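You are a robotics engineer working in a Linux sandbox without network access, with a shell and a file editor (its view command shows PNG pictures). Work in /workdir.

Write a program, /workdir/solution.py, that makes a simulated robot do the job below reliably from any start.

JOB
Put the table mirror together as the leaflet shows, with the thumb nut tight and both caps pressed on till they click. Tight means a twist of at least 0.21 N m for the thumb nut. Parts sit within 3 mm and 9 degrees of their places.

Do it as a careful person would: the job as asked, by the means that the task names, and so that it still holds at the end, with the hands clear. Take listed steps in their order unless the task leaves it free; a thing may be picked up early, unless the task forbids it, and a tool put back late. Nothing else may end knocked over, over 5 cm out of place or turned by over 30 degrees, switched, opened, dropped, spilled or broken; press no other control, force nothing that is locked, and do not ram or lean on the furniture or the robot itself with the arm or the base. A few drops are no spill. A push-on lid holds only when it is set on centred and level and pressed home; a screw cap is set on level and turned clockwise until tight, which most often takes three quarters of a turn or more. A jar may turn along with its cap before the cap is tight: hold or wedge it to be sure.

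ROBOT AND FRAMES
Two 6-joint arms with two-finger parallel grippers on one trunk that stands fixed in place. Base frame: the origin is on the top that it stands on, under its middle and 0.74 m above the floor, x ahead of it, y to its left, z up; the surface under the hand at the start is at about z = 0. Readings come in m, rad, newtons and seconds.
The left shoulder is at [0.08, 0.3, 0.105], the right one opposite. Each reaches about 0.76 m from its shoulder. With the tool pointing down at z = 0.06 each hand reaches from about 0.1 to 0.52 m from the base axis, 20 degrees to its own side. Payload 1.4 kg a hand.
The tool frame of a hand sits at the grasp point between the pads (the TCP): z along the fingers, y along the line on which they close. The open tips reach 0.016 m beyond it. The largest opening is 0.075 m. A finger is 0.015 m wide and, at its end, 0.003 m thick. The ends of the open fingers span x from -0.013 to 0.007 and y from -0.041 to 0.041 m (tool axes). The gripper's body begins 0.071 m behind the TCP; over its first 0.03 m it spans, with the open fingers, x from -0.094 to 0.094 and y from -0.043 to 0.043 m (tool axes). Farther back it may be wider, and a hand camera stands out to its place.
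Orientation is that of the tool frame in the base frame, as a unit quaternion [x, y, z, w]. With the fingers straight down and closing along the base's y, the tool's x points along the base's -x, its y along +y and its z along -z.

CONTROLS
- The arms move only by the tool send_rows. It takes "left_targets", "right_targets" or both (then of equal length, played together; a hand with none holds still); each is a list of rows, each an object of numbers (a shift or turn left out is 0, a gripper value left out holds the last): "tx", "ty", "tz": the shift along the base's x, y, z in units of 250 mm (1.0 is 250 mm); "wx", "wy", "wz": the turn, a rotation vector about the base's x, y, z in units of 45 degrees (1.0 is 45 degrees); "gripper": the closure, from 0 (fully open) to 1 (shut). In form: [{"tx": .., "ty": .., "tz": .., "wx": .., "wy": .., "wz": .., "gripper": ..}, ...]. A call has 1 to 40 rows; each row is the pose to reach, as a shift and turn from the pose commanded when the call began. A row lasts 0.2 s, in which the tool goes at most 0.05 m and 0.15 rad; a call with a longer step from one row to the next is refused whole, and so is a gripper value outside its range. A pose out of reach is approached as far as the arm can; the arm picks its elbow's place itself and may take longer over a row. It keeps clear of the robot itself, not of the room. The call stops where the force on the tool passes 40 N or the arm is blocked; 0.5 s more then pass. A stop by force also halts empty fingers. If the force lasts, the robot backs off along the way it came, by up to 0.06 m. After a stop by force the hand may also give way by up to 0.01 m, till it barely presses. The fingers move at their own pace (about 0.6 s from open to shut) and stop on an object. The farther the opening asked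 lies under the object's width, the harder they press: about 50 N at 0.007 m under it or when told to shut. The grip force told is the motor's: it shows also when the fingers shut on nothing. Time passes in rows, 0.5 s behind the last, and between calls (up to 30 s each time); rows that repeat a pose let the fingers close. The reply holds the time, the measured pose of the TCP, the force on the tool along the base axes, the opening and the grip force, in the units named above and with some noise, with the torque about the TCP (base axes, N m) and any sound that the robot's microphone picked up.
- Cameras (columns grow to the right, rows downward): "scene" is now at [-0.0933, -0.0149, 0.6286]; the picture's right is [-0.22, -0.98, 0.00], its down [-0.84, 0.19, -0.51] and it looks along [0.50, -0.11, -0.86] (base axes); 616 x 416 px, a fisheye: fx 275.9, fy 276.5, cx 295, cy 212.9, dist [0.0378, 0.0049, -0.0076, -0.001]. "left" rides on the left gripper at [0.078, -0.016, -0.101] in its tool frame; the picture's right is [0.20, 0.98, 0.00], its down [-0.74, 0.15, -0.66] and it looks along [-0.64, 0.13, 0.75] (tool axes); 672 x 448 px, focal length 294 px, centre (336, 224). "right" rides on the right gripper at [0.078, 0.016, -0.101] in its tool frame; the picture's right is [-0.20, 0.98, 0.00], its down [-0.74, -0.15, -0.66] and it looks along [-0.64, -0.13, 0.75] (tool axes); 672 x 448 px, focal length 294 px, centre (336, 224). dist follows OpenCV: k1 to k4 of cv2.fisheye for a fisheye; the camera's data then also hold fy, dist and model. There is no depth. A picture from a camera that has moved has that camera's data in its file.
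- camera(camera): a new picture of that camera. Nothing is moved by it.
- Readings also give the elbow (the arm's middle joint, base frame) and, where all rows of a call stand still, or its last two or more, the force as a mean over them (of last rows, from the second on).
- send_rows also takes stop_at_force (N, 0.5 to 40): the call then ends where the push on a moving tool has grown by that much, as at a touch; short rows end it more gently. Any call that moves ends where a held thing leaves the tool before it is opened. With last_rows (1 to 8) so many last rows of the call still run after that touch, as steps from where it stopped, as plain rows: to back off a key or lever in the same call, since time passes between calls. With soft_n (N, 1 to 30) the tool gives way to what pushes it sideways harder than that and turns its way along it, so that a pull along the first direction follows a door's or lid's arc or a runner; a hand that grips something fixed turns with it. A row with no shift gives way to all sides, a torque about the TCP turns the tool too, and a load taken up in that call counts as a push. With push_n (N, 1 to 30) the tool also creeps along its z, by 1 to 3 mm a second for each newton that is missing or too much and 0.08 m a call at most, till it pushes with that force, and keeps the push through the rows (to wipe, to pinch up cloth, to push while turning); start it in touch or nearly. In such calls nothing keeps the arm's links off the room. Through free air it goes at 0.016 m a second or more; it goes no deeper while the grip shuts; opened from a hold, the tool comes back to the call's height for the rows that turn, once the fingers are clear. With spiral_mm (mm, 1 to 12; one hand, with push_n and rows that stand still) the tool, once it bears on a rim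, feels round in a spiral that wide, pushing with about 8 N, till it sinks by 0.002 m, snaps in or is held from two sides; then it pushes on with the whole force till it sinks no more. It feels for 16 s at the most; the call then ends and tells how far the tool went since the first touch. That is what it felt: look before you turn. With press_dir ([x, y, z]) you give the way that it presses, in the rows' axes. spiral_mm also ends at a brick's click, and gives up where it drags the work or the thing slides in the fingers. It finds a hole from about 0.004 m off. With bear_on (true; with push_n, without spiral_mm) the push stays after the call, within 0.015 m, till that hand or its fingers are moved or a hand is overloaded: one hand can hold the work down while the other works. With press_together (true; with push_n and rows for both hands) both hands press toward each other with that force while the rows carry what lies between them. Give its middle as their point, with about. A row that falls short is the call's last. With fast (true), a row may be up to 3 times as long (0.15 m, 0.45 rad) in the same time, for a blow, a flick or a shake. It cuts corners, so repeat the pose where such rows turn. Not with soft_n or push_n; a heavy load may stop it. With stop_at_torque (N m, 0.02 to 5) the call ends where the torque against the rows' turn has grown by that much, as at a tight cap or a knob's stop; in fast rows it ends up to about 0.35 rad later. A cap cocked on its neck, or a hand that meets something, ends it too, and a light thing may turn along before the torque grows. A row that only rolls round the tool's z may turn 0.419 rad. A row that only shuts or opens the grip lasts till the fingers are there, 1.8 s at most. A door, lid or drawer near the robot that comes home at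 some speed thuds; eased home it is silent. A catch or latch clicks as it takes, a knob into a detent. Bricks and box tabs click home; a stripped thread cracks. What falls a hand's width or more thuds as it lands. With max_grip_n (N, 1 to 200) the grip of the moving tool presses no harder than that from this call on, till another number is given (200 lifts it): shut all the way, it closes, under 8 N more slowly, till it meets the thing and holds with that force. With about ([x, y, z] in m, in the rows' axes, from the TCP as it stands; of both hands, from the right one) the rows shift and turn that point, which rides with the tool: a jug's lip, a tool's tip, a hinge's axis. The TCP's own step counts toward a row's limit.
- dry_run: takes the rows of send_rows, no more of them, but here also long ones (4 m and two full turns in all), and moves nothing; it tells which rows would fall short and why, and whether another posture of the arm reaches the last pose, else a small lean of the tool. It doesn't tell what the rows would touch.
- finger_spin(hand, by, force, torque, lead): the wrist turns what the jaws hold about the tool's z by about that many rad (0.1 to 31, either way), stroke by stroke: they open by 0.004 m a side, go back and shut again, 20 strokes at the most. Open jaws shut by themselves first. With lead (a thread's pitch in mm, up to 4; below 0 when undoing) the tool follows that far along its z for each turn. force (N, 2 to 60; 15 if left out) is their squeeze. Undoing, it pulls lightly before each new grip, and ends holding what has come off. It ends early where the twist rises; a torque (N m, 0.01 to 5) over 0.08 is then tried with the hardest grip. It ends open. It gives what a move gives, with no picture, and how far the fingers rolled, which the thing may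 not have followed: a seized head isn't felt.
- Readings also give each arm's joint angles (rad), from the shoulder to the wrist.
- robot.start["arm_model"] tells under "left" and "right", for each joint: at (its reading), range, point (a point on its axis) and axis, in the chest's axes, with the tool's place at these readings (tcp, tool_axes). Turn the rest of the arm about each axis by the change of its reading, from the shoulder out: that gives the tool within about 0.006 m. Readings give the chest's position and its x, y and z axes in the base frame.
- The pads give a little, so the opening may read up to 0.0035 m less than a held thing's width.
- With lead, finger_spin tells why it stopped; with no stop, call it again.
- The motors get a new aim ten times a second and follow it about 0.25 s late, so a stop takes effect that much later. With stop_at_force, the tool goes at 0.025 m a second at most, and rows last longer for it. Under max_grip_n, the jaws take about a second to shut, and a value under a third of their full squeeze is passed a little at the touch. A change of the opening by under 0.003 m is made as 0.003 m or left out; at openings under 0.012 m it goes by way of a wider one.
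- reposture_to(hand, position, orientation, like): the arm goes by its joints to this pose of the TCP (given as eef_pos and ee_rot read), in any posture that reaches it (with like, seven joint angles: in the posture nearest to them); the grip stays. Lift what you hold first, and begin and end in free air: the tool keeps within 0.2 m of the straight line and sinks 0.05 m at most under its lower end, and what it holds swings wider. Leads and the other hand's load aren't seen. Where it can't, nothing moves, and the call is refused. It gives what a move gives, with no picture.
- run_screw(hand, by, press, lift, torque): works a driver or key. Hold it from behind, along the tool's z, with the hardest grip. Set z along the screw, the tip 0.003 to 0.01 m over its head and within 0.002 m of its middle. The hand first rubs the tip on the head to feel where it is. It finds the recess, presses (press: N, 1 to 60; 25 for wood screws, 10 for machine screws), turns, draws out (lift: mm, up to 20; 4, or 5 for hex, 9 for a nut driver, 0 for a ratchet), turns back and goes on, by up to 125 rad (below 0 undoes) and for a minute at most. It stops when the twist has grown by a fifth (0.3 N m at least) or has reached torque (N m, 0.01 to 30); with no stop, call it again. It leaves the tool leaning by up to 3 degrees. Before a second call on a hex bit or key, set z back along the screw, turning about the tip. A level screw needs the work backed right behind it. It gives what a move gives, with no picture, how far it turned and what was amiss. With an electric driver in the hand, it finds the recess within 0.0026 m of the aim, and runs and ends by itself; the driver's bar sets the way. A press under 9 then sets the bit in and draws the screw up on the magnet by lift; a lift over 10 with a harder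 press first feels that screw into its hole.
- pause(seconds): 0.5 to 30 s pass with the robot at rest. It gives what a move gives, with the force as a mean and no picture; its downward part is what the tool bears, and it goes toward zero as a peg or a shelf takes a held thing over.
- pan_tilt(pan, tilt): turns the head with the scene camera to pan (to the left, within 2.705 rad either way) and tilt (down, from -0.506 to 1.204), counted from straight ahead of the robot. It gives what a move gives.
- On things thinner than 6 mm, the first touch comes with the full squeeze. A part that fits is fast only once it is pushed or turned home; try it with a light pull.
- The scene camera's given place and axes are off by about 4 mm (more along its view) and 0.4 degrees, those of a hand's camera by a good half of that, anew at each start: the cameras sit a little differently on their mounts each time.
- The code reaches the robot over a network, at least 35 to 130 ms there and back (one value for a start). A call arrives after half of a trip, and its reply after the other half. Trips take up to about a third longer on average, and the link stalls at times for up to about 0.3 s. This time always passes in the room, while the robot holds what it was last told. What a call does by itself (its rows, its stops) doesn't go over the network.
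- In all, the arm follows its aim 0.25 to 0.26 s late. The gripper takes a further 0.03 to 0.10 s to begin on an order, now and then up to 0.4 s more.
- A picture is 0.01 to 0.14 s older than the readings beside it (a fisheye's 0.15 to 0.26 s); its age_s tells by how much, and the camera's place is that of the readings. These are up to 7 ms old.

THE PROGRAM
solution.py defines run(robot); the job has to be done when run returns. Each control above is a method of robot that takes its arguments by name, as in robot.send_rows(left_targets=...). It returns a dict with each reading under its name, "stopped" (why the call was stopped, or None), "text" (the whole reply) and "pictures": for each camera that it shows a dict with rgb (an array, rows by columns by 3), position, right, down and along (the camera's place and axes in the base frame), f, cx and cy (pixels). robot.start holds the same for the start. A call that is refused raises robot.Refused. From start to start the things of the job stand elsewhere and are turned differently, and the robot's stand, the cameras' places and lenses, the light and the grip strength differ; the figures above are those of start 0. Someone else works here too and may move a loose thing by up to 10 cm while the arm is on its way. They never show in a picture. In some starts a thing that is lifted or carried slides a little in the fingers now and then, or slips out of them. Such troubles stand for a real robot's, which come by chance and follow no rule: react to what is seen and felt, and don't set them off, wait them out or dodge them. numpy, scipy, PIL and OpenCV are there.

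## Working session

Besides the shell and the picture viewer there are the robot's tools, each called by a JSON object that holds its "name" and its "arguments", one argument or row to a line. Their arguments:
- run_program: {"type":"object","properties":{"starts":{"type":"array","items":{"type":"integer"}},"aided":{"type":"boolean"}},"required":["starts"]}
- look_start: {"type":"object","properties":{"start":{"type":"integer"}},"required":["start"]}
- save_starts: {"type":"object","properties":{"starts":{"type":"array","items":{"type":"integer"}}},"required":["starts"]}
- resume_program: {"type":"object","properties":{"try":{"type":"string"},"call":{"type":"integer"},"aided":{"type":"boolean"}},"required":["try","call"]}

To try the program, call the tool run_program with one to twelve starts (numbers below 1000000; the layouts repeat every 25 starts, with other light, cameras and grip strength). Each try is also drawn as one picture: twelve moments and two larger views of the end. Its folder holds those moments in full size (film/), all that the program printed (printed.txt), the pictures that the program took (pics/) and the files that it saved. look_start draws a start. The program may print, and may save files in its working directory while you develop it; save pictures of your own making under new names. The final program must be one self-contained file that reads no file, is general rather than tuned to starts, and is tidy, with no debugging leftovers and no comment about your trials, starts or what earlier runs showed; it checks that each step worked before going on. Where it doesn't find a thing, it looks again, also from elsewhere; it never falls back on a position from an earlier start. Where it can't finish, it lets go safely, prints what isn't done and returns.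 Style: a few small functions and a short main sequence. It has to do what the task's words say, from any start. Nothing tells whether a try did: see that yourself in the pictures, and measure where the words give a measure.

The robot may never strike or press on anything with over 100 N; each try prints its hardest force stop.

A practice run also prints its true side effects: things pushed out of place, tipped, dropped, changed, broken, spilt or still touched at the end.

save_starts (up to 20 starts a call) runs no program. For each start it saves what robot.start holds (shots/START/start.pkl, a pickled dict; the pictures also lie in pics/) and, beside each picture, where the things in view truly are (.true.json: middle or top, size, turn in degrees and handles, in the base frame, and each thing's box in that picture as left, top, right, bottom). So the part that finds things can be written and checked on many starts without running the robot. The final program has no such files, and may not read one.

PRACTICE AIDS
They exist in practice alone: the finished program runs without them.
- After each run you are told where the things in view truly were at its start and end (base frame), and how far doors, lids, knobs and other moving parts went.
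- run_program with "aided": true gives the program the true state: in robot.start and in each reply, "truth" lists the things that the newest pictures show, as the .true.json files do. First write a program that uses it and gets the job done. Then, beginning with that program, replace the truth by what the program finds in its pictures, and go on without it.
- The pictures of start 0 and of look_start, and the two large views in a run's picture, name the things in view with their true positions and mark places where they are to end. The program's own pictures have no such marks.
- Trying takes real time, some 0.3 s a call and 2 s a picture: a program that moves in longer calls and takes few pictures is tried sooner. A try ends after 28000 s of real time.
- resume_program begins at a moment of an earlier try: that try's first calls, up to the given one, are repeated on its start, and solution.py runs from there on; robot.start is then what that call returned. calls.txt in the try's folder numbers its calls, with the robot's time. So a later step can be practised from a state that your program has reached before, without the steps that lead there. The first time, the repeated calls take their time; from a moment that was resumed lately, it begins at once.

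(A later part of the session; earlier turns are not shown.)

```bash
cd /workdir && cat src/f_hand.py src/g_world.py
```

```text
def between(stops, count):
    """Evenly spaced points from each stop to the next."""
    return np.vstack([np.linspace(a, b, count) for a, b in zip(stops, stops[1:])])


# Balls (middle and radius) that cover the gripper behind its fingers, and the mast of the head.
PALM = np.array([(x, y, -85, 17) for x in (-80, -55, -30, -5) for y in (-27, -9, 9, 27)]
                + [(-44, 0, -115, 36), (-44, 0, -145, 36), (15, 0, -112, 20), (45, 0, -116, 20)]) * MM
# The robot keeps its body clear of the fingers as if they were fully open.
SPREAD = np.array([(x, y * sign, z) for x, y, z in ((-94, 64, -88), (-42, 64, -88), (10, 64, -88), (-64, 60, -50), (7, 60, -50),
                                                    (-15, 44, -10), (0, 40, 14)) for sign in (-1, 1)]) * MM
MAST = np.linspace((0, 0, 0, 0.035), (-0.08, 0, 0.4, 0.03), 12)
FINGER_POINTS = np.vstack([between(np.r_[loop, loop[:1]], 2 + int(np.ptp(loop[:, 0]) / 12))
                           for loop in between(FINGER_LOOPS, 3).reshape(-1, 4, 3)[1::2]]) * MM
PLAY = spread(0.4, 0.08)
REACH = np.array([0.4, 0.4, 0.35, 0.25, 0.2, 0.12])  # about how far a turn of each joint moves the hand


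def closure(opening):
    return float(np.clip(1 - opening / OPEN, 0, 1))


class Arm(Linkage):
    """One arm with its gripper. q are its readings; angles are what the joints truly have."""

    def __init__(self, start, side, belief):
        super().__init__(start, side)
        self.side, self.belief, self.held, self.snags = side, belief, None, []
        self.q, self.opening = self.inverse(self.start_tool), start[side + "_grip_width"]
        self.heading, self.slack, self.pressed = np.zeros(6), np.zeros(6), np.zeros(6)
        picture = start["pictures"][side]
        self.mount = inv(self.start_tool) @ camera_pose(picture)
        belief.arms[side] = self
        belief.define(side + " base", frame(), spread(0, 0))
        belief.loosen(side + " base", spread(3, [0.7, 1.2, 0.7]), frame(self.pivots[0]))
        belief.define(side + " offset", np.zeros(6), np.array([15, 15, 18, 60, 50, 50]) * 1e-3)
        belief.define(side + " sag", np.array([0, 0.8, 2.5, 6, 9, 1]) * 1e-3, np.array([0.1, 1, 1, 3, 3, 1]) * 1e-3)
        belief.define(side + " slack", -np.array([2.5, 0.8, 0.5, 0.5, 1, 1]) * 1e-3, np.r_[1.5, [0.7] * 5] * 1e-3)
        belief.define(side, frame(), PLAY, side + " base")
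        belief.define(side + " camera", self.mount, spread(2, 0.3), side)
        belief.define("hand " + side, frame(), spread(0.15, 0.1), side)

    def terms(self, q):
        return (self.side + " offset", 1), (self.side + " sag", self.gravity(q)), (self.side + " slack", self.slack)

    def bend(self, q):
        """True joint angles less the readings."""
        return sum(self.belief.value[term] * factor for term, factor in self.terms(q))

    def angles(self):
        return self.q + self.bend(self.q)

    def tool_at(self, angles):
        return self.belief.value[self.side + " base"] @ self.forward(angles) @ self.belief.value[self.side]

    def solve(self, tool):
        return self.inverse(inv(self.belief.value[self.side + " base"]) @ tool @ inv(self.belief.value[self.side]))

    def room_to_move(self, angles):
        return self.leeway(angles - self.bend(self.q))

    def moved(self, q):
        """Takes in new readings."""
        change, self.q = q - self.q, q
        self.slack = np.clip(self.slack + change / np.maximum(-self.belief.value[self.side + " slack"], 1e-3), -1, 1)
        self.belief.fade(self.side, np.exp(-min(norm(change), 0.01) * 8 - norm(change) * 3), PLAY)

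    def balls(self, angles):
        """Middles and radii of balls over base and upper arm (8), forearm (8), wrist, palm and camera."""
        links, share = self.links(angles), np.eye(6)
        limbs = np.r_[share[:1], between(share[1:4], 7), share[4:5]] @ carry(links, self.pivots[:, None])[..., 0, :]
        motor = carry(links[..., 3, :, :], self.pivots[4:5] + 0.07 * X)
        hand = np.r_[PALM, np.c_[carry(self.mount, square(9, 9, -12) * MM), [14 * MM] * 4]]
        middles = np.concatenate([limbs, motor, carry(self.tool_at(angles), hand[:, :3])], -2)
        return middles, np.r_[[0.05] * 8, [0.042] * 8, 0.035, hand[:, 3]]


# ---------------------------------------------------------------- the world

LOOSE = ("foot", "crossbar", "column", "cap 1", "cap 2", "nut")
FIXED = ("leaflet", "rack", "holder")
STORED = {"post 1": ("holder", frame([0.033, 0, 0.008])), "post 2": ("holder", frame([-0.033, 0, 0.008])),
          "mirror": ("rack", frame(Z * 0.08))}
WIDTH = {"foot": 10, "column": 25.5, "crossbar": 23, "nut": 29, "post": 16, "mirror": 12.6, "cap": 22.8}
IN_STAND, SEATED = spread([0.6, 0.4, 0.3], [1, 0.6, 0.7]), spread([0.5, 0.5, 1.2], [1.5, 1.5, 2.5])
ON_TABLE = spread([3, 3, 0.1], [0.1, 0.1, 3])
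PADS = frame(Z * 8 * MM)
PARK = np.array([0, -0.6, 1.8, 1.33, np.pi / 2, 0])
ABSENT = 0.3  # a thing is gone if less than this share of it shows in its colour


class World:
    """The robot with all that it knows of the room."""

    def __init__(self, robot):
        self.robot, self.belief, self.rng = robot, Belief(), np.random.default_rng(0)
        self.arms = {side: Arm(robot.start, side, self.belief) for side in SIDES}
        self.missing, self.unsure, self.handled, self.done = set(LOOSE + FIXED), set(), set(), set()
        self.places = [arm.start_tool[:3, 3] for arm in self.arms.values()] + [(-0.08, 0.44, 0), (-0.08, -0.44, 0)]
        self.tints, self.plays, self.last_seen, self.guesses, self.clicked, self.setbacks = {}, {}, {}, [], False, 0
        self.belief.define("head", frame(), spread(0, 0))
        self.belief.define("scene camera", frame(), spread([4, 4, 6], 0.5), "head")
        for name in FIXED + LOOSE:
            self.put(name, frame())
        for name, (stand, pose) in STORED.items():
            self.mount(name, stand, pose)

    def poses(self, *without):
        """Where all things are that have been found."""
        return {name: self.belief.pose(name) for name in (*FIXED, *LOOSE, *STORED)
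                if name not in without and self.missing.isdisjoint(self.belief.lineage(name))}

    def riders(self, name):
        """Where the things are that sit on one, as seen from it."""
        return {other: self.belief.relate(name, other)[0] for other in SEATS
                if name in self.belief.lineage(other)[1:] and other not in self.missing}

    def offset(self, name, goal):
        return unframe(inv(goal) @ self.belief.pose(name))

    def load(self, arm):
        """Points all over what an arm holds, in the tool's frame."""
        return arm.held and carry(self.belief.value[arm.held], shape_of(arm.held).points[::12])

    def holder(self):
        return next((arm for arm in self.arms.values() if arm.held), None)

    def partner(self, arm):
        return self.arms[SIDES[arm.side == "left"]]

    def put(self, name, pose, sigma=ON_TABLE):
        """Enters a thing as resting on the table."""
        self.belief.define(name, pose, spread(0, 0))
        self.belief.loosen(name, sigma, level(pose))

    def mount(self, name, parent, pose):
        """Enters a thing as sitting on another, with some play."""
        self.plays[name] = IN_STAND if parent in FIXED else SEATED, pose
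        self.belief.define(name, pose, self.plays[name][0], parent)

    def lose(self, name):
        self.put(name, self.belief.pose(name))
        self.missing.add(name)
        self.unsure.discard(name)
        if not any(name in self.belief.lineage(step)[1:] for step in self.done):
            self.done.discard(name)

    def unsettle(self, name, size):
        """Allows for a thing to have slid by about so many millimetres, in the ways that it can."""
        belief, parent, upright = self.belief, self.belief.parent[name], level(self.belief.pose(name))
        if parent in self.arms:
            belief.loosen(name, size * spread([0, 0, 1.5], 0), upright)
            belief.loosen(name, size * spread([0.25, 0.03, 0.25], [0.1, 0.5, 0.1]), inv(belief.value[name]) @ PADS)
        elif parent:
            belief.fade(name, 1 / (1 + size ** 2), *self.plays[name])
            belief.loosen(name, size * spread([0.1, 0.1, 0.4], 0.4) * (size > 5 and name not in self.done))
        else:
            belief.loosen(name, size * spread([1, 1, 0], [0, 0, 1.5]), upright)

    def jostle(self, size):
        """Allows for the foot to have been pushed, and for the posts on it to have shifted in their play."""
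        for name in {"foot", "post 1", "post 2"} & self.done:
            self.unsettle(name, size)

    # ------------------------------------------------------------ seeing

    def view(self, camera, picture=None):
        """Makes a picture ready for measuring, with all that may hide a thing in it."""
        picture = picture or self.robot.camera(camera=camera)["pictures"][camera]
        belief, view = self.belief, View(camera + " camera", picture)
        told = camera_pose(picture)
        if camera == "scene" and norm(unframe(inv(told) @ belief.value["head"])) > 2e-3:
            belief.define("head", told, spread(1, 0.15))
        self.arrange(view)
        if camera not in self.tints:
            table = np.mgrid[0.1:0.55:0.01, -0.35:0.35:0.01, 0:1].reshape(3, -1).T
            table = carry(inv(view.pose), table)
            self.tints[camera] = np.percentile(read(view.warmth, view.project(table[view.visible(table)])), 30)
        view.warmth -= self.tints[camera]
        return view

    def arrange(self, view, posture=None):
        """Tells a view where everything is; with a posture, as its own arm would see it from there."""
        own = self.arms.get(kind(view.camera))
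        view.pose = self.belief.pose(view.camera) if posture is None else own.tool_at(posture) @ own.mount
        back = inv(view.pose)
        view.things = {name: back @ pose for name, pose in {**self.poses(), "stand": frame()}.items()}
        view.balls = np.c_[carry(back, MAST[:, :3]), MAST[:, 3]]
        for side, arm in self.arms.items():
            angles = posture if arm is own and posture is not None else arm.angles()
            tool = view.things["palm " + side] = back @ arm.tool_at(angles)
            for k, flip in enumerate((np.eye(4), np.diag([1.0, -1, 1, 1]))):
                view.things[f"finger {side} {k}"] = tool @ flip @ frame(Y * arm.opening / 2)
            middles, radii = arm.balls(angles)
            view.balls = np.r_[view.balls, np.c_[carry(back, middles), radii][:14 if arm is own else None]]

    def recall(self, view, saved):
        self.belief.value, self.belief.cov = dict(saved[0]), saved[1].copy()
        self.arrange(view)

    def astray(self, camera):
        """About how far off a camera's sight lines may be, in radians."""
        return np.sqrt(np.diag(self.belief.doubt("scene camera", camera)) @ [16, 16, 4, 1, 1, 0.3])

    def regain(self, view, base, names):
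        """Roughly lays the things that ride on a frame onto the picture, all as one."""
        believed, doubt = self.belief.relate(view.camera, base)[0], self.belief.doubt(view.camera, base)
        pose, _, information = view.align({name: view.things[name] for name in names}, believed, doubt)
        if information is not None:
            self.belief.settle(view.camera, base, pose, information)
            self.arrange(view)

    def fit(self, view, name):
        """The best fit of a thing near where it is believed to be, or None if it is hardly in sight."""
        believed, doubt = self.belief.relate(view.camera, name)[0], self.belief.doubt(view.camera, name)
        swing = np.sqrt(doubt[5, 5])
        fits = [view.fit(name, believed, doubt, believed @ spin(k * swing))
                for k in ((0, -1, 1) if swing > 6 * DEG else (0,))]
        return max(filter(None, fits), key=lambda fit: fit.share, default=None)

    def seek(self, view, name, near):
        """Looks for a clearly better fit than this one, as if the thing had slid by more and more."""
        before, bases = self.belief.saved(), set(self.belief.lineage(name)[1:]) & {*LOOSE, *STORED}
        for size in (3, 9, 20):
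            for other in bases | {name}:
                self.unsettle(other, size if other == name else min(size, 5))
            if size > 3 and self.riders(name) and self.belief.parent[name] is None:
                self.regain(view, name, [name, *self.riders(name)])
            fit = self.fit(view, name)
            if (fit and fit.share > max(near.share + 0.08, 0.62 + 3 / fit.count) and fit.count > 0.6 * near.count
                    and (size == 3 or view.presence(name, fit.pose) > 0.45)):
                return fit
            self.recall(view, before)
        return near

    def measure(self, view, name, needed=False):
        """Fits one thing. Gives whether it was found, or None where too little of it should show."""
        fit = self.fit(view, name)
        if fit and fit.share < 0.78 and fit.count > (25 if needed else 70 if self.belief.parent[name] is None else np.inf):
            fit = self.seek(view, name, fit)
        view.fits[name] = fit
        if fit and fit.share > 0.62 + 3 / fit.count:
            self.belief.settle(view.camera, name, fit.pose, fit.information)
            self.arrange(view)
            return True
        return False if fit and fit.count > 25 else None

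    def measure_all(self, view, needed=()):
        """Measures the things that are near enough, the most telling first. The fitted mirror swings too freely."""
        distance = {name: norm(view.things[name][:3, 3]) for name in self.poses("leaflet", *self.done & {"mirror"})}
        standing = [name for name in distance if self.belief.parent[name] not in self.arms]
        names = [name for name in distance if distance[name] < max(0.4, 1.6 * view.pose[2, 3])]
        names.sort(key=lambda name: -len(shape_of(name).paint) / distance[name] ** 2)
        before, astray = self.belief.saved(), standing and self.astray(view.camera) > 0.025
        if astray:
            self.regain(view, "scene camera", standing)
        seen = {name: self.measure(view, name, name in needed) for name in names}
        if astray and not any(map(seen.get, standing)):
            self.recall(view, before)
            return {name: self.measure(view, name, True) for name in names if name in needed}
        return {name: self.measure(view, name) if astray and found is False else found for name, found in seen.items()}

    def look(self, arm, *needed):
        """Measures with a hand's camera, and makes sure that the needed things are still there."""
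        view = self.view(arm.side)
        seen = self.measure_all(view, needed)
        for name in needed:
            loose = seen.get(name) is False and name not in FIXED and self.belief.parent[name] is None
            amiss = loose and (view.fits[name].share < 0.45 or view.presence(name) < 0.85)
            if not seen.get(name) and name != arm.held and (amiss or view.presence(name) < ABSENT):
                self.unsure |= set(self.belief.lineage(name)) & {name, "foot"}
                raise Trouble(f"the {name} is not where it should be")

    # ------------------------------------------------------------ moving

    def take(self, reply):
        """Takes in the readings of a reply."""
        self.clicked |= bool(re.search(r"heard:.*(snap|click)", reply["text"]))
        for side, arm in self.arms.items():
            tool = arm.forward(np.array(reply[side + "_joint angles"])[arm.used])
            tool[:3, 3] = reply[side + "_eef_pos"]
            arm.moved(arm.inverse(tool))
            arm.opening = reply[side + "_grip_width"]
        return reply

    def command(self, arm, rows, **options):
        """Sends rows to one arm, and makes sure that it still has what it held."""
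        reply = self.take(self.robot.send_rows(**{arm.side + "_targets": rows}, **options))
        if reply["stopped"] or "push_n" in options:
            arm.heading, arm.pressed = np.zeros(6), np.zeros(6)
        if arm.held and arm.opening < 0.4 * WIDTH[kind(arm.held)] * MM:
            name, arm.held = arm.held, None
            self.last_seen[name] = self.belief.pose(name)[:3, 3]
            self.lose(name)
            raise Trouble(f"the {name} has slipped out of the fingers")
        if reply["stopped"] and not options or "robot's body" in reply["text"]:
            arm.snags.append(arm.angles())
            raise Trouble(f"the {arm.side} arm was stopped")
        return reply

    def grip(self, arm, opening):
        self.command(arm, [{"gripper": closure(opening)}] * 3)

    def send(self, arm, aims, opening, options):
        """Sends rows through these poses, the first of which is the one now commanded."""
        poses = [aims[0]]
        for aim in aims[1:]:
            poses += list(line(poses[-1], aim, 0.045))
        poses += poses[-1:] * 2
        for first in range(0, len(poses) - 1, 40):
            origin, rows = poses[first], []
            for pose in poses[first + 1:first + 41]:
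                row = np.r_[(pose - origin)[:3, 3] / 0.25, unframe(pose @ inv(origin))[3:] / (45 * DEG)]
                rows.append(dict(zip(("tx", "ty", "tz", "wx", "wy", "wz"), row.tolist())))
            if opening is not None:
                rows[0]["gripper"] = closure(opening)
            reply = self.command(arm, rows, **options)
            if reply["stopped"]:
                break
        return reply

    def follow(self, arm, path, opening=None, press=False, **options):
        """Leads an arm through true joint angles, aiming ahead of each joint by its friction."""
        anchor = arm.angles() + arm.pressed
        path, headings = np.r_[[anchor], path], [arm.heading]
        for angles in path[1:]:
            turned = (abs(angles - anchor) > 5e-4) | ((angles - anchor) * headings[-1] > 0)
            headings.append(np.where(turned, np.sign(angles - anchor), headings[-1]))
            anchor = np.where(turned, angles, anchor)
        slack = self.belief.value[arm.side + " slack"]
        aims = path - arm.bend(path) + slack * (arm.slack - headings) + arm.friction(path) * headings
        reply = self.send(arm, arm.forward(np.clip(aims, *(arm.limits + [0.004, -0.004]).T)), opening, options)
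        arm.slack = np.where(abs(np.diff(path, axis=0)).sum(0) > 0.02, headings[-1], arm.slack)
        if not reply["stopped"]:
            if not (press or arm.pressed.any()) and abs(path - path[0]).max() < 0.2:
                overshoot = (arm.angles() - path[-1]) * headings[-1] * (headings[-1] * arm.heading < 0)
                arm.drag *= 1 - np.clip(0.2 * overshoot / arm.friction(path[-1]), -0.2, 0.2)
            arm.heading, arm.pressed = headings[-1], (path[-1] - arm.angles()) * press
        return reply

    def glide(self, arm, goal, pace=0.015, **options):
        """Moves the tool straight to a true pose."""
        path = arm.solve(line(arm.tool_at(arm.angles() + arm.pressed), goal, pace))
        if arm.room_to_move(path).min() < 0.01:
            raise Trouble(f"the {arm.side} arm is at the end of its reach")
        return self.follow(arm, path, **options)

    def rise(self, arm, height):
        """Lifts the tool straight up, or draws it back along itself where it can go no higher."""
        tool = self.belief.pose(arm.side)
        goals = frame(Z * height) @ tool, tool @ frame(-Z * height)
        self.glide(arm, goals[int(arm.room_to_move(arm.solve(goals[0])) < 0.02)])

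    def travel(self, arm, goal, opening=None):
        """Takes an arm round all obstacles to these joint angles."""
        room, widths = Room(self, self.poses(arm.held)), list({arm.opening, opening or arm.opening})
        for margin in (14, 9, 5, 5, 5):
            stops = room.route(arm, goal, widths, self.load(arm), margin * MM)
            if stops:
                break
            if margin == 5:
                self.rise(arm, 0.02)
        else:
            raise Trouble(f"no free way for the {arm.side} arm")
        path = []
        for a, b in zip(stops, stops[1:]):
            path += list(np.linspace(a, b, int(norm((b - a) * REACH) / 0.03) + 2)[1:]) + [b]
        if arm.held:
            self.unsettle(arm.held, 3)
        self.follow(arm, path, opening)

    def approach(self, arm, goal, opening=None):
        """The same, with the other arm out of the way."""
        self.park(self.partner(arm))
        self.travel(arm, goal, opening)

    def park(self, *arms):
        for arm in arms or self.arms.values():
            if norm(arm.angles() - PARK) > 0.1:
                if not arm.held and arm.opening < 0.032:
                    self.grip(arm, arm.opening + 0.02)
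                self.travel(arm, PARK, None if arm.held else OPEN)
```

```bash
cd /workdir && cat src/h_plan.py src/i_search.py
```

```text
# ---------------------------------------------------------------- planning

def behind_leaflet(world, points):
    leaflet = world.belief.pose("leaflet")
    return ((points[..., :2] - leaflet[:2, 3]) @ leaflet[:2, 1] > 0.115) & ("leaflet" not in world.missing)


def from_shoulders(world, points):
    """How far points are from the upright axis of the nearer arm."""
    return np.min([norm(points[..., :2] - arm.pivots[0, :2], axis=-1) for arm in world.arms.values()], 0)


class Room:
    """Height map of what stands on the table, grown cell by cell so that balls can be looked up."""

    CELL, CORNER, SIZE = 2.5 * MM, np.array([-0.35, -0.8]), (540, 640)

    def __init__(self, world, poses):
        self.world = world
        heights = self.walls(world) * np.int16(1000)
        for name, pose in {**poses, "stand": frame()}.items():
            points = carry(pose, shape_of(name).points)
            np.maximum.at(heights, self.cells(points), (points[:, 2] / MM).astype(np.int16))
        maps, kernels = [heights], [cv2.getStructuringElement(k, (3, 3)) for k in (cv2.MORPH_CROSS, cv2.MORPH_RECT)]
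        for k in range(28):
            maps.append(cv2.dilate(maps[-1], kernels[k % 2]))
        self.maps = np.array(maps)

    @classmethod
    def cells(cls, points):
        cells = np.clip(np.round((points[..., :2] - cls.CORNER) / cls.CELL), 0, np.array(cls.SIZE) - 1).astype(int)
        return cells[..., 0], cells[..., 1]

    @classmethod
    def walls(cls, world):
        """Bars the space behind the leaflet, and all that is not near a place where a thing has been."""
        outside = np.ones(cls.SIZE, np.uint8)
        cv2.fillConvexPoly(outside, cv2.convexHull(np.int32(np.c_[cls.cells(np.array(world.places))[::-1]])), 0)
        grid = np.moveaxis(np.indices(cls.SIZE), 0, -1) * cls.CELL + cls.CORNER
        return (cv2.distanceTransform(outside, cv2.DIST_L2, 5) * cls.CELL > 0.15) | behind_leaflet(world, grid)

    def above(self, points, radii):
        """Height of balls over what is under or beside them."""
        growth = np.clip(np.ceil(radii / self.CELL - 0.01), 0, len(self.maps) - 1).astype(int)
        return points[..., 2] - self.maps[(growth, *self.cells(points))] * MM

    def free(self, arm, angles, margin, opening, load=None, other=None):
        """Which postures keep this margin to the room, and are clear of the robot itself."""
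        margin = np.reshape(margin, (-1, 1))
        points = [(FINGER_POINTS + Y * width / 2) * [1, sign, 1] for width in np.ravel(opening) for sign in (-1, 1)]
        tools, (middles, radii) = arm.tool_at(angles), arm.balls(angles)
        points = carry(tools, np.vstack(points + ([] if load is None else [load])))
        free = (self.above(points, margin) > margin - 2 * MM).all(1)
        for wide, deep in ((0.6, 1), (0.85, 0.8), (1, 0.53)):
            free &= (self.above(middles[:, 4:], wide * (radii[4:] + margin)) > deep * (radii[4:] + margin)).all(1)
        partner = self.world.partner(arm)
        fixed = np.r_[np.column_stack(partner.balls(partner.angles() if other is None else other)), MAST]
        points = np.hstack([carry(tools, SPREAD), points[:, ::12]])
        middles, radii = np.hstack([middles, points]), np.r_[radii, np.full(points.shape[1], 0.005)]
        gaps = cdist(middles.reshape(-1, 3), fixed[:, :3]) - fixed[:, 3]
        free &= (gaps.min(1).reshape(len(angles), -1) > radii + 0.012 + margin).all(1)
        own = norm(middles[:, 16:, None] - middles[:, None, :6], axis=-1).min(2) - radii[0] - radii[16:]
        return free & (own > 0.002).all(1) & (arm.room_to_move(angles) > 0.035)

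    def route(self, arm, goal, opening, load, margin):
        """Joint waypoints from the arm's posture to the goal, or None. Trees grow from both ends till they meet."""
        ends, rng = np.array([arm.angles(), goal]), self.world.rng

        def advance(start, end):
            angles = np.linspace(start, end, int(norm((end - start) * REACH) / 0.008) + 2)
            away = cdist(angles * REACH, ends * REACH).min(1)
            free = self.free(arm, angles, np.clip(0.2 * away, 2 * MM, margin), opening, load) | (away < 8 * MM)
            return angles[np.argmin(np.r_[free[1:], False])]

        def grow(tree, target):
            branch = tree[cdist([branch[-1] * REACH for branch in tree], [target * REACH]).argmin()]
            tree.append(branch + [advance(branch[-1], target)])
            return tree[-1]

        def shortened(stops):
            kept = [0]
            while kept[-1] < len(stops) - 1:
                kept.append(next((k for k in range(len(stops) - 1, kept[-1] + 1, -1)
                                  if np.allclose(advance(stops[kept[-1]], stops[k]), stops[k])), kept[-1] + 1))
            return [stops[k] for k in kept]

        trees, target = [[[end]] for end in ends], goal
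        for k in range(200):
            near, far = trees[k % 2], trees[1 - k % 2]
            out = grow(near, target)
            back = grow(far, out[-1])
            if np.allclose(out[-1], back[-1]):
                return shortened((out + back[-2::-1])[::-1 if k % 2 else 1])
            target = far[rng.integers(len(far))][-1] + rng.normal(size=6) * rng.uniform(0.05, 0.3)
        return None


def grasps(name, height, yaws, pitches, x=0, back=0):
    """Tool poses in a part's frame, by style and by the part's symmetry; x and height are the pads'."""
    return [turns(name) @ frame(np.array([x, 0, height]) * MM, Z * yaw * DEG) @ spin(np.pi - pitch * DEG, Y)
            @ frame(-Z * (8 + back) * MM) for yaw in yaws for pitch in pitches]


def askew(styles):
    """The same grasps with the pads at a slant, for tight corners. The part swings square as they close."""
    slanted = [(style, spin(yaw * DEG) @ style @ PADS @ spin(roll * DEG, X) @ inv(PADS))
               for style in styles for roll in (-18, -9, 0, 9, 18) for yaw in range(-24, 25, 8)]
    return [new for old, new in slanted if old[0, :, 1] @ new[0, :, 1] > np.cos(18.5 * DEG)]


# The grasps in which a part can be fitted, and those that only serve to bring it nearer or to right it.
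FITTING = {
    "foot": grasps("foot", 50, range(0, 180, 20), (0, 20, 35)),
    "column": grasps("column", 33, [15], (0, 15, 30, 45)),
    "crossbar": grasps("crossbar", 9.5, [0], (0, 12, -15)) + grasps("crossbar", 11, [0], (24, 36, -30)),
    "nut": grasps("nut", 11, [15], [0]),
    "post": grasps("post", 42, [0, 90], (0, 15, 25, 35, 45, -20, -35)),
    "mirror": grasps("mirror", 0, [0], (0, 15, 25, 35, 45, -20, -35), back=8)
    + grasps("mirror", 0, [0], (25, 40, 55, -30), back=35),
    "cap": grasps("cap", 12, [0], (15, 22, 30, -20, -32)) + grasps("cap", 13, [0], (38, 45)),
}
STEEP = [sign * pitch for pitch in (50, 70, 90, 140, 160, 180) for sign in (1, -1)]
MAKESHIFT = {
    "foot": [],
    "column": grasps("column", 30, [15], STEEP[:6], back=3) + askew(grasps("column", 33, [15], (45, -40))),
    "crossbar": grasps("crossbar", 18, range(0, 360, 90), (0, 20, 40), x=80) + grasps("crossbar", 18, [90], STEEP, 80, 3),
    "nut": grasps("nut", 11, [15], [20]) + grasps("nut", 6, [15], STEEP, back=3)
    + askew(grasps("nut", 12.5, [15], (30, 43, -30, -40))),
    "post": grasps("post", 48, [0, 90], STEEP[:6], back=3),
    "mirror": [],
    "cap": grasps("cap", 10, [0], STEEP, back=3) + askew(grasps("cap", 13, [0], (32, 45, -35))),
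}
GRASPS = {name: np.array(FITTING[name] + MAKESHIFT[name]) for name in FITTING}
# How a part can rest on the table: tipped by so many degrees toward a direction; and how much further
# it may be tipped when it is let go.
RESTS = {"foot": ([(0, 0)], 0), "column": ([(0, 15), (90, 15)], 10), "crossbar": ([(0, 90), (90, 90), (180, 90)], 15),
         "nut": ([(0, 15), (90, 15), (180, 15)], 15), "post": ([(0, 0), (90, 0), (90, 90)], 4), "mirror": ([], 0),
         "cap": ([(0, 0), (90, 0), (180, 0)], 15)}
# The steps in the leaflet's order: what the part sits on, its seat there (x, z), and its way into the seat.
SEATS = {"column": ("foot", 0, 16, 71), "crossbar": ("foot", 0, 66, 21), "nut": ("foot", 0, 75.7, 11.3),
         "post 1": ("crossbar", 80, 9.7, 22), "post 2": ("crossbar", -80, 9.7, 22), "mirror": ("crossbar", 0, 95.5, 22),
         "cap 1": ("post 1", 0, 94, 8), "cap 2": ("post 2", 0, 94, 8)}
STEPS = ("foot", *SEATS)
DEPTH = {"holder": 18, "rack": 12}
REST = {"nut": 7.7 * MM, "cap": 1 * MM}  # how far over its seat a part rests till it is turned or pressed
HOVER = 10 * MM
RELAY = 3  # the effort of setting a part down on the way and taking it anew
BLIND = 9  # the effort of working on a cap with the mirror between it and the camera


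def seat_on_parent(step):
    """The x axes of the posts and caps point toward the mirror."""
    _, x, z, _ = SEATS[step]
    return frame(np.array([x, 0, z]) * MM, Z * np.pi * (x > 0))


def seat_on_foot(step):
    return frame() if step == "foot" else seat_on_foot(SEATS[step][0]) @ seat_on_parent(step)


def seat(world, step):
    """Where a part belongs now. The mirror goes between the tops of the posts, however these lean."""
    if step == "mirror":
        a, b = ((world.belief.pose(post) @ frame(Z * 0.102))[:3, 3] for post in ("post 1", "post 2"))
        return frame((a + b) / 2 - Z * 0.0162, Z * np.arctan2(a[1] - b[1], a[0] - b[0]))
    return world.belief.pose(SEATS[step][0]) @ seat_on_parent(step)


def lift_for(world, name):
    """How far a part must rise to be clear of what it stands on or in."""
    parent = world.belief.parent[name]
    return (0 if parent is None else DEPTH.get(parent) or SEATS[name][3]) * MM + HOVER


def gape(name):
    """How far the fingers open beside a part."""
    return (WIDTH[kind(name)] + 20) * MM


def effort(arm, name, poses, holds, lift, room=None):
    """How awkward it is to hold a part at these poses and straight above; infinite where it can't be."""
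    tools = poses @ holds
    costs, fine = np.full(tools.shape[:-2], np.inf), (tools[..., 2, 2] < -0.5) & (abs(tools[..., 2, 1]) < 0.4)
    if not fine.any():
        return costs
    tools = tools[fine]
    low, high = arm.solve(tools), arm.solve(frame(Z * lift) @ tools)
    leeway = np.minimum(arm.room_to_move(low), arm.room_to_move(high))
    cost = np.where(leeway > 0.05, 0.08 / np.clip(leeway - 0.03, 0.01, 0.4), np.inf)
    cost += 1.5 * norm(tools[:, :2, 3] - arm.pivots[0, :2], axis=-1)
    cost += 1.5 * (1 + tools[:, 2, 2]) + 0.3 * (tools[:, 2, 0] > 0.1) + 2 * abs(tools[:, 2, 1])
    cost += sum(3 * np.exp(-(norm(low - snag, axis=-1) / 0.4) ** 2) for snag in arm.snags)
    for angles, margin, penalty in ((low, 0, np.inf), (high, 0, np.inf), (low, 3 * MM, 1)):
        live = np.isfinite(cost)
        if room and live.any():
            free = room.free(arm, angles[live], margin, (WIDTH[kind(name)] * MM, gape(name)), other=PARK)
            cost[live] += np.where(free, 0, penalty)
    costs[fine] = cost
    return costs + BLIND * (kind(name) == "cap") * (poses[..., 2, 3] > 0.1) * (holds[..., 0, 0] > 0.5)


def efforts(world, name, poses, lift, room=None, seating=False, thorough=False):
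    """Effort of holding a part at these poses, by arm and style of grasp. A cap is seated across the mirror."""
    styles, count = GRASPS[kind(name)][:, ::1 + (seating and kind(name) == "cap")], len(FITTING[kind(name)])
    costs = np.full(poses.shape[:-2] + (2, len(styles)), np.inf)
    for group in (slice(count), slice(count, count if seating else None)):
        if thorough or np.isinf(costs).all():
            costs[..., group] = np.stack([effort(arm, name, poses[..., None, None, :, :], styles[group], lift, room).min(-1)
                                          for arm in world.arms.values()], -2)
    costs[..., count:] += 1
    return costs + 2 * RELAY * np.maximum(0, np.arccos(np.clip(-styles[:, 0, 2, 2], -1, 1)) - 1)


def seat_efforts(world, step, seats, room=None):
    return efforts(world, step, seats, SEATS[step][3] * MM + HOVER, room, seating=True)


def pick_efforts(world, name, poses, thorough=False):
    """The same for taking a part from among things at these poses."""
    room = Room(world, {other: pose for other, pose in poses.items() if other != name})
    return efforts(world, name, poses[name], lift_for(world, name), room, thorough=thorough)


def least(costs):
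    return costs.min((-1, -2))


def step_effort(step, picks, seats):
    """Effort of a whole step. Posts and mirror can't be set down on the way."""
    direct = least(picks + seats)
    return direct if step in STORED else np.minimum(direct, least(picks) + least(seats) + RELAY)


def spots(world, name, room, yaws, rest=np.eye(4)):
    """Places on a grid at which a part would rest on free table."""
    places = np.mgrid[0.1:0.5:0.02, -0.36:0.37:0.02, 0:1].reshape(3, -1).T
    places = frame(places[:, None], np.outer(yaws, Z) * DEG).reshape(-1, 4, 4)
    points = carry(places @ rest, shape_of(name).hull) * [1, 1, 0]
    points = np.concatenate([points * share + places[:, None, :3, 3] * (1 - share) for share in (1, 0.6, 0.2)], 1)
    return places[((from_shoulders(world, points) > 0.11) & (room.above(points, np.array(0.015)) >= 0)).all(1)]


def site_effort(world, site, picks):
    """Effort of all steps with the foot at this site, taking the finished mirror apart in thought."""
    start = world.poses()
    poses, total = {**start, "foot": site, **{step: site @ seat_on_foot(step) for step in SEATS}}, 0
    room = Room(world, poses)
    if not all(room.free(arm, PARK[None], 15 * MM, OPEN, other=PARK) for arm in world.arms.values()):
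        return np.inf
    for step in reversed(SEATS):
        if np.isfinite(total):
            poses[step] = start[step]
            seats = seat_efforts(world, step, site @ seat_on_foot(step), Room(world, poses))
            total += step_effort(step, pick_efforts(world, step, poses), seats)
    if np.isfinite(total) and not np.allclose(site[:2, 3], start["foot"][:2, 3]):
        total += least(picks["foot"] + pick_efforts(world, "foot", poses))
    return total


def choose_site(world):
    """Where the foot should stand so that every step is within easy reach."""
    poses = world.poses()
    picks = {name: pick_efforts(world, name, world.poses(*STEPS[:k])) for k, name in enumerate(STEPS)}
    sites = np.r_[poses["foot"] @ turns("foot"), spots(world, "foot", Room(world, world.poses("foot")), range(0, 360, 15))]
    costs = np.r_[-1, -1, np.zeros(len(sites) - 2)]
    for step in sorted(SEATS, key=lambda step: step not in STORED):
        live = np.isfinite(costs)
        if live.any():
            costs[live] += step_effort(step, picks[step], seat_efforts(world, step, sites[live] @ seat_on_foot(step)))
    ranked = []
    while np.isfinite(costs.min()) and len(ranked) < 80 and np.isfinite([cost for cost, _ in ranked]).sum() < 6:
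        k = costs.argmin()
        ranked.append((site_effort(world, sites[k], picks), k))
        costs[norm((sites - sites[k])[:, :2] @ [0.06, 0, 0, 1], axis=1) < 0.03] += 0.5
        costs[k] = np.inf
    if not ranked or np.isinf(min(ranked)[0]):
        raise Trouble("no place on the table suits all steps")
    return sites[min(ranked)[1]]


# ---------------------------------------------------------------- searching

# In the order of the search: the least score at which a thing counts as seen on the table.
SCORES = {"leaflet": 0.45, "foot": 0.7, "rack": 0.6, "holder": 0.7, "crossbar": 0.7, "mirror": 0.7, "post 1": 0.8,
          "post 2": 0.8, "column": 0.85, "cap 1": 0.68, "cap 2": 0.68, "nut": 0.8}
TABLE = np.mgrid[0:0.8:0.02, -0.56:0.57:0.02, 0.01:1].reshape(3, -1).T
NEAR = 0.36


def rests(world, name):
    """The ways in which a thing may lie on the table. Only one that has been handled can have fallen over."""
    return [resting(name, *way) for way in RESTS[kind(name)][0]] if name in world.handled else [frame()]


def extent(name, pose):
    return norm(shape_of(name).hull @ pose[:2, :3].T, axis=1).max()


def rate_places(world, view, name, rest, riders):
    """Rated places all over the table at which the picture looks like a thing with what rides on it."""
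    shape, back = shape_of(name), inv(view.pose)
    step = max(4 * MM, 0.8 * shape.grain)
    grid = np.mgrid[0:0.82:step, -0.6:0.6:step, 0:1].reshape(3, -1).T
    seen = carry(back, grid)
    grid = grid[view.inside(view.project(seen)) & (seen[:, 2] > 0.03) & (norm(seen, axis=1) < 2.2 * view.pose[2, 3])
                & ~behind_leaflet(world, grid) & (from_shoulders(world, grid) > 0.1)]
    arc, found = 2 * np.pi / (shape.symmetry if abs(rest[2, 2]) > 0.9 else 2), []
    rate, others = view.rater(name), [(view.rater(other), pose) for other, pose in riders.items()]
    for turn in spin(np.arange(0, arc, 1.5 * step / extent(name, rest) if arc > 0.6 else arc)):
        places = grid[grid @ turn[:3, 1] > 0.2] if name == "leaflet" else grid
        shifts = places @ back[:3, :3].T
        ratings = rate(back @ turn @ rest, shifts)
        live = np.flatnonzero(ratings > 0.1)
        if others:
            ratings[live] += np.mean([other(back @ turn @ pose, shifts[live]) for other, pose in others], 0)
            ratings /= 2
        found += [(ratings[k], frame(places[k]) @ turn, rest) for k in live[np.argsort(-ratings[live])[:60]]]
    return found


def try_pose(view, name, pose, riders):
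    """Fits a thing that is thought to rest on the table near a pose."""
    things, seen, grain = view.things, inv(view.pose) @ pose, shape_of(name).grain
    sigma = grain * np.array([1, 1, 0.01, 0.1, 0.1, min(1 / extent(name, pose), 40)])
    view.things = {**things, **{other: seen @ place for other, place in riders.items()}}
    fit = view.fit(name, seen, covariance(sigma, level(pose)), seen)
    view.things = things
    return fit or Fit(seen, None, 0.4, 0, -np.inf)


def convincing(world, name, fit):
    """Much else is grey like the nut, so most of its edges must show where it is large in a picture."""
    return name != "nut" or fit.count < 50 or fit.share > 0.78 - 0.03 * world.setbacks


def best_guess(world, view, name):
    """The score and pose of what is most like a thing in a picture, by colour, size and edges."""
    riders = world.riders(name)
    found = [place for rest in rests(world, name) for place in rate_places(world, view, name, rest, riders)]
    guesses = [(0, None)]
    while found and len(guesses) < 6:
        rating, place, rest = max(found, key=lambda option: option[0])
        found = [option for option in found if norm((option[1] - place)[:3, 3]) > 3 * shape_of(name).grain]
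        fit = try_pose(view, name, place @ rest, riders)
        doubts = failures(world, name, place) + 2 * (not convincing(world, name, fit))
        guesses.append(((rating + fit.share / 2) * 0.7 ** doubts, view.pose @ fit.pose))
    return max(guesses, key=lambda guess: guess[0])


def likeliest_rest(world, view, name):
    """Of the ways in which a thing may lie where it is believed to be, the pose whose edges fit best."""
    ways, pose = rests(world, name), world.belief.pose(name)
    places = pose @ inv(max(ways, key=lambda way: way[2, :3] @ pose[2, :3])) @ spin(np.arange(4) * np.pi / 2)
    fits = [try_pose(view, name, place @ way, {}) for place in places for way in ways]
    return view.pose @ max(fits, key=lambda fit: fit.evidence).pose


def failures(world, name, pose):
    """How often such a thing has already been guessed to be at this place."""
    return sum(other == kind(name) and norm((place - pose)[:3, 3]) < 0.03 for other, place in world.guesses)


def dropped_in(world, view, name):
    """Enters a lost part as sitting in its stand or on its seat, if the picture does not speak against that."""
    homes = [STORED[name]] if name in STORED else []
    if name in SEATS and world.done.issuperset(STEPS[:STEPS.index(name)]):
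        parent = SEATS[name][0]
        homes.append((parent, inv(world.belief.pose(parent)) @ frame(Z * REST.get(kind(name), 0)) @ seat(world, name)))
    for parent, pose in homes:
        if parent in view.things and not failures(world, name, world.belief.pose(parent) @ pose):
            view.things[name] = view.things[parent] @ pose
            if view.presence(name) > 0.5:
                world.mount(name, parent, pose)
                return True
            del view.things[name]
    return False


def enter(world, view, name, pose):
    """Enters a thing as seen on the table at this pose."""
    pose = turned_like(pose, world.belief.pose(name), name) if pose[2, 2] > 0.9 else pose
    world.put(name, pose, spread([30, 30, 0.1], [0.1, 0.1, 15]))
    world.belief.insist(view.camera, name, inv(view.pose) @ pose,
                        spread([4, 4, 99], [99, 99, min(0.25 / extent(name, pose), 15)]), level(pose))


def discover(world, view, name):
    """Enters a missing thing if the picture shows it. It stays in doubt till it has been seen from near."""
    if not (name in world.handled and dropped_in(world, view, name)):
        score, pose = best_guess(world, view, name)
        if score < SCORES[name] * 0.92 ** world.setbacks:
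            return
        enter(world, view, name, pose)
    world.missing.remove(name)
    world.guesses.append((kind(name), world.belief.pose(name)))
    world.arrange(view)
    if shape_of(name).radius > 0.03:
        world.places.append(world.belief.pose(name)[:3, 3])
    if name != "leaflet":
        world.measure(view, name)
        world.unsure.add(name)


def confirmed(world, view, name, found):
    """Whether a look from near bears out a thing that is in doubt."""
    if world.belief.parent[name] is not None:
        return found or view.presence(name) > (ABSENT if name in world.done else 0.7)
    if len(rests(world, name)) > 1:
        enter(world, view, name, likeliest_rest(world, view, name))
        found = world.measure(view, name, True)
    return found and view.presence(name) > ABSENT and convincing(world, name, view.fits[name])


def is_near(view, name):
    return name in view.things and norm(view.things[name][:3, 3]) < NEAR


def inspect(world, view):
    """Checks the known things against a picture. Only a look from near bears out one that is in doubt."""
    for name, found in world.measure_all(view, [name for name in world.unsure if is_near(view, name)]).items():
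        if name not in view.things or found is None:
            continue
        if name in world.unsure and is_near(view, name):
            if confirmed(world, view, name, found):
                world.unsure.remove(name)
                world.places.append(world.belief.pose(name)[:3, 3])
                world.last_seen[name] = world.places[-1]
            else:
                world.lose(name)
        elif not found and world.belief.parent[name] is None and name not in FIXED:
            if name in world.unsure and view.presence(name) < ABSENT / 3:
                world.lose(name)
            elif view.presence(name) < 2 * ABSENT:
                world.unsure.add(name)
        world.arrange(view)
    for name in SCORES:
        if name in world.missing:
            discover(world, view, name)


def clearness(view, points):
    """How well a view would show small things at these points, from 0 to 1."""
    points = carry(inv(view.pose), points)
    shows = view.visible(points) & (abs(view.project(points) - view.centre) < 0.87 * view.centre).all(1)
    return shows * np.interp(norm(points, axis=1), [0.3, NEAR, 0.6], [1, 0.6, 0.1])


def vantage(world, points, weights, sides=SIDES):
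    """The arm and the posture from which its camera sees the most of these weighted points."""
    room, rng, options = Room(world, world.poses()), world.rng, []
    lowest = 0.2 if world.missing & {"foot", *FIXED} else 0.14
    for side in sides:
        arm = world.arms[side]
        aims = points[rng.choice(len(points), 2000, p=weights / weights.sum())] - arm.pivots[0]
        angles = rng.uniform([-0.4, -0.8, 0.4, -0.5, 1.1, -1.6], [0.4, 1, 2.4, 0.3, 2.04, 1.6], (2000, 6))
        angles[:, 0] += np.arctan2(aims[:, 1], aims[:, 0]) * rng.choice([1, 1, 0.7, 0.4], 2000)
        angles[:, 3] += np.pi - angles[:, 1] - angles[:, 2]
        angles = angles[abs(arm.tool_at(angles)[:, 2, 3] - lowest - 0.05) < 0.05]
        view = View(side + " camera", world.robot.start["pictures"][side])
        for posture in angles[room.free(arm, angles, 0.03, OPEN, world.load(arm), PARK)][:80]:
            world.arrange(view, posture)
            options.append((clearness(view, points) ** 2 @ weights * (0.3 if arm.held else 1), side, posture))
    if not options:
        raise Trouble("no hand can get to where it could look")
    _, side, posture = max(options, key=lambda option: option[0])
    return world.arms[side], posture


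def worth_seeing(world, unseen):
    """Points to look at and their weights: round the things in doubt, and where a missing one may be."""
    points = []
    for name in sorted(world.unsure):
        pose = world.belief.pose(name)
        middle = carry(pose, shape_of(name).hull).mean(0)
        points.append(middle + ring(0.7 * extent(name, pose) + 0.012, 0.008, 8))
    weights = [np.full(8, 1 / 8)] * len(points)
    if world.missing:
        for name in world.missing & set(world.last_seen):
            unseen = unseen / (0.15 + norm((TABLE - world.last_seen[name])[:, :2], axis=1)) ** 2
        points, weights = points + [TABLE], weights + [2 * unseen / unseen.sum()]
    return np.vstack(points), np.concatenate(weights)


def search(world):
    """Looks from ever new places till every thing is found and none is in doubt."""
    unseen, cameras = np.interp(from_shoulders(world, TABLE), [0.09, 0.12, 0.5, 0.7], [0, 1, 1, 0.02]), ["scene"]
    if world.missing:
        world.park()
        cameras += SIDES
    for _ in range(12):
        for camera in cameras:
            view = world.view(camera)
            inspect(world, view)
            unseen *= 1 - 0.9 * (view.visible(carry(inv(view.pose), TABLE)) if camera == "scene" else clearness(view, TABLE))
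        if not world.missing and not world.unsure:
            return
        unseen *= (Room(world, world.poses()).above(TABLE, np.array(0.005)) > 0) + 0.02 * ~behind_leaflet(world, TABLE)
        arm, posture = vantage(world, *worth_seeing(world, unseen))
        world.approach(arm, posture, None if arm.held else OPEN)
        cameras = [arm.side] + ["scene"] * bool(world.missing)
    for name in world.unsure - world.done:
        world.lose(name)
    world.unsure.clear()
    if world.missing:
        raise Trouble("not found: " + ", ".join(sorted(world.missing)))


def survey(world):
    """Shows the things to each hand's camera from several sides, which tells the errors of its arm."""
    points = np.array([pose[:3, 3] + Z * 0.03 for pose in world.poses("leaflet").values()])
    for side, arm in world.arms.items():
        weights = np.ones(len(points))
        for _ in range(3):
            world.approach(arm, vantage(world, points, weights, [side])[1], OPEN)
            view = world.view(side)
            world.measure_all(view)
            weights *= 1 - 0.7 * clearness(view, points)


def wake_up(world):
    """Clears the view, and learns how much the joints drag and where the hands' cameras sit."""
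    world.take(world.robot.pan_tilt(pan=0, tilt=1.05))
    for side, arm in world.arms.items():
        world.follow(arm, np.linspace(arm.solve(frame(Z * 0.025) @ world.belief.pose(side)), PARK, 8))
        for sign in (1, -1, 1, -1, 1, 0):
            world.follow(arm, [PARK + 0.025 * sign])
        view = world.view(side)
        view.things = {}
        world.measure(view, "hand " + side)
```

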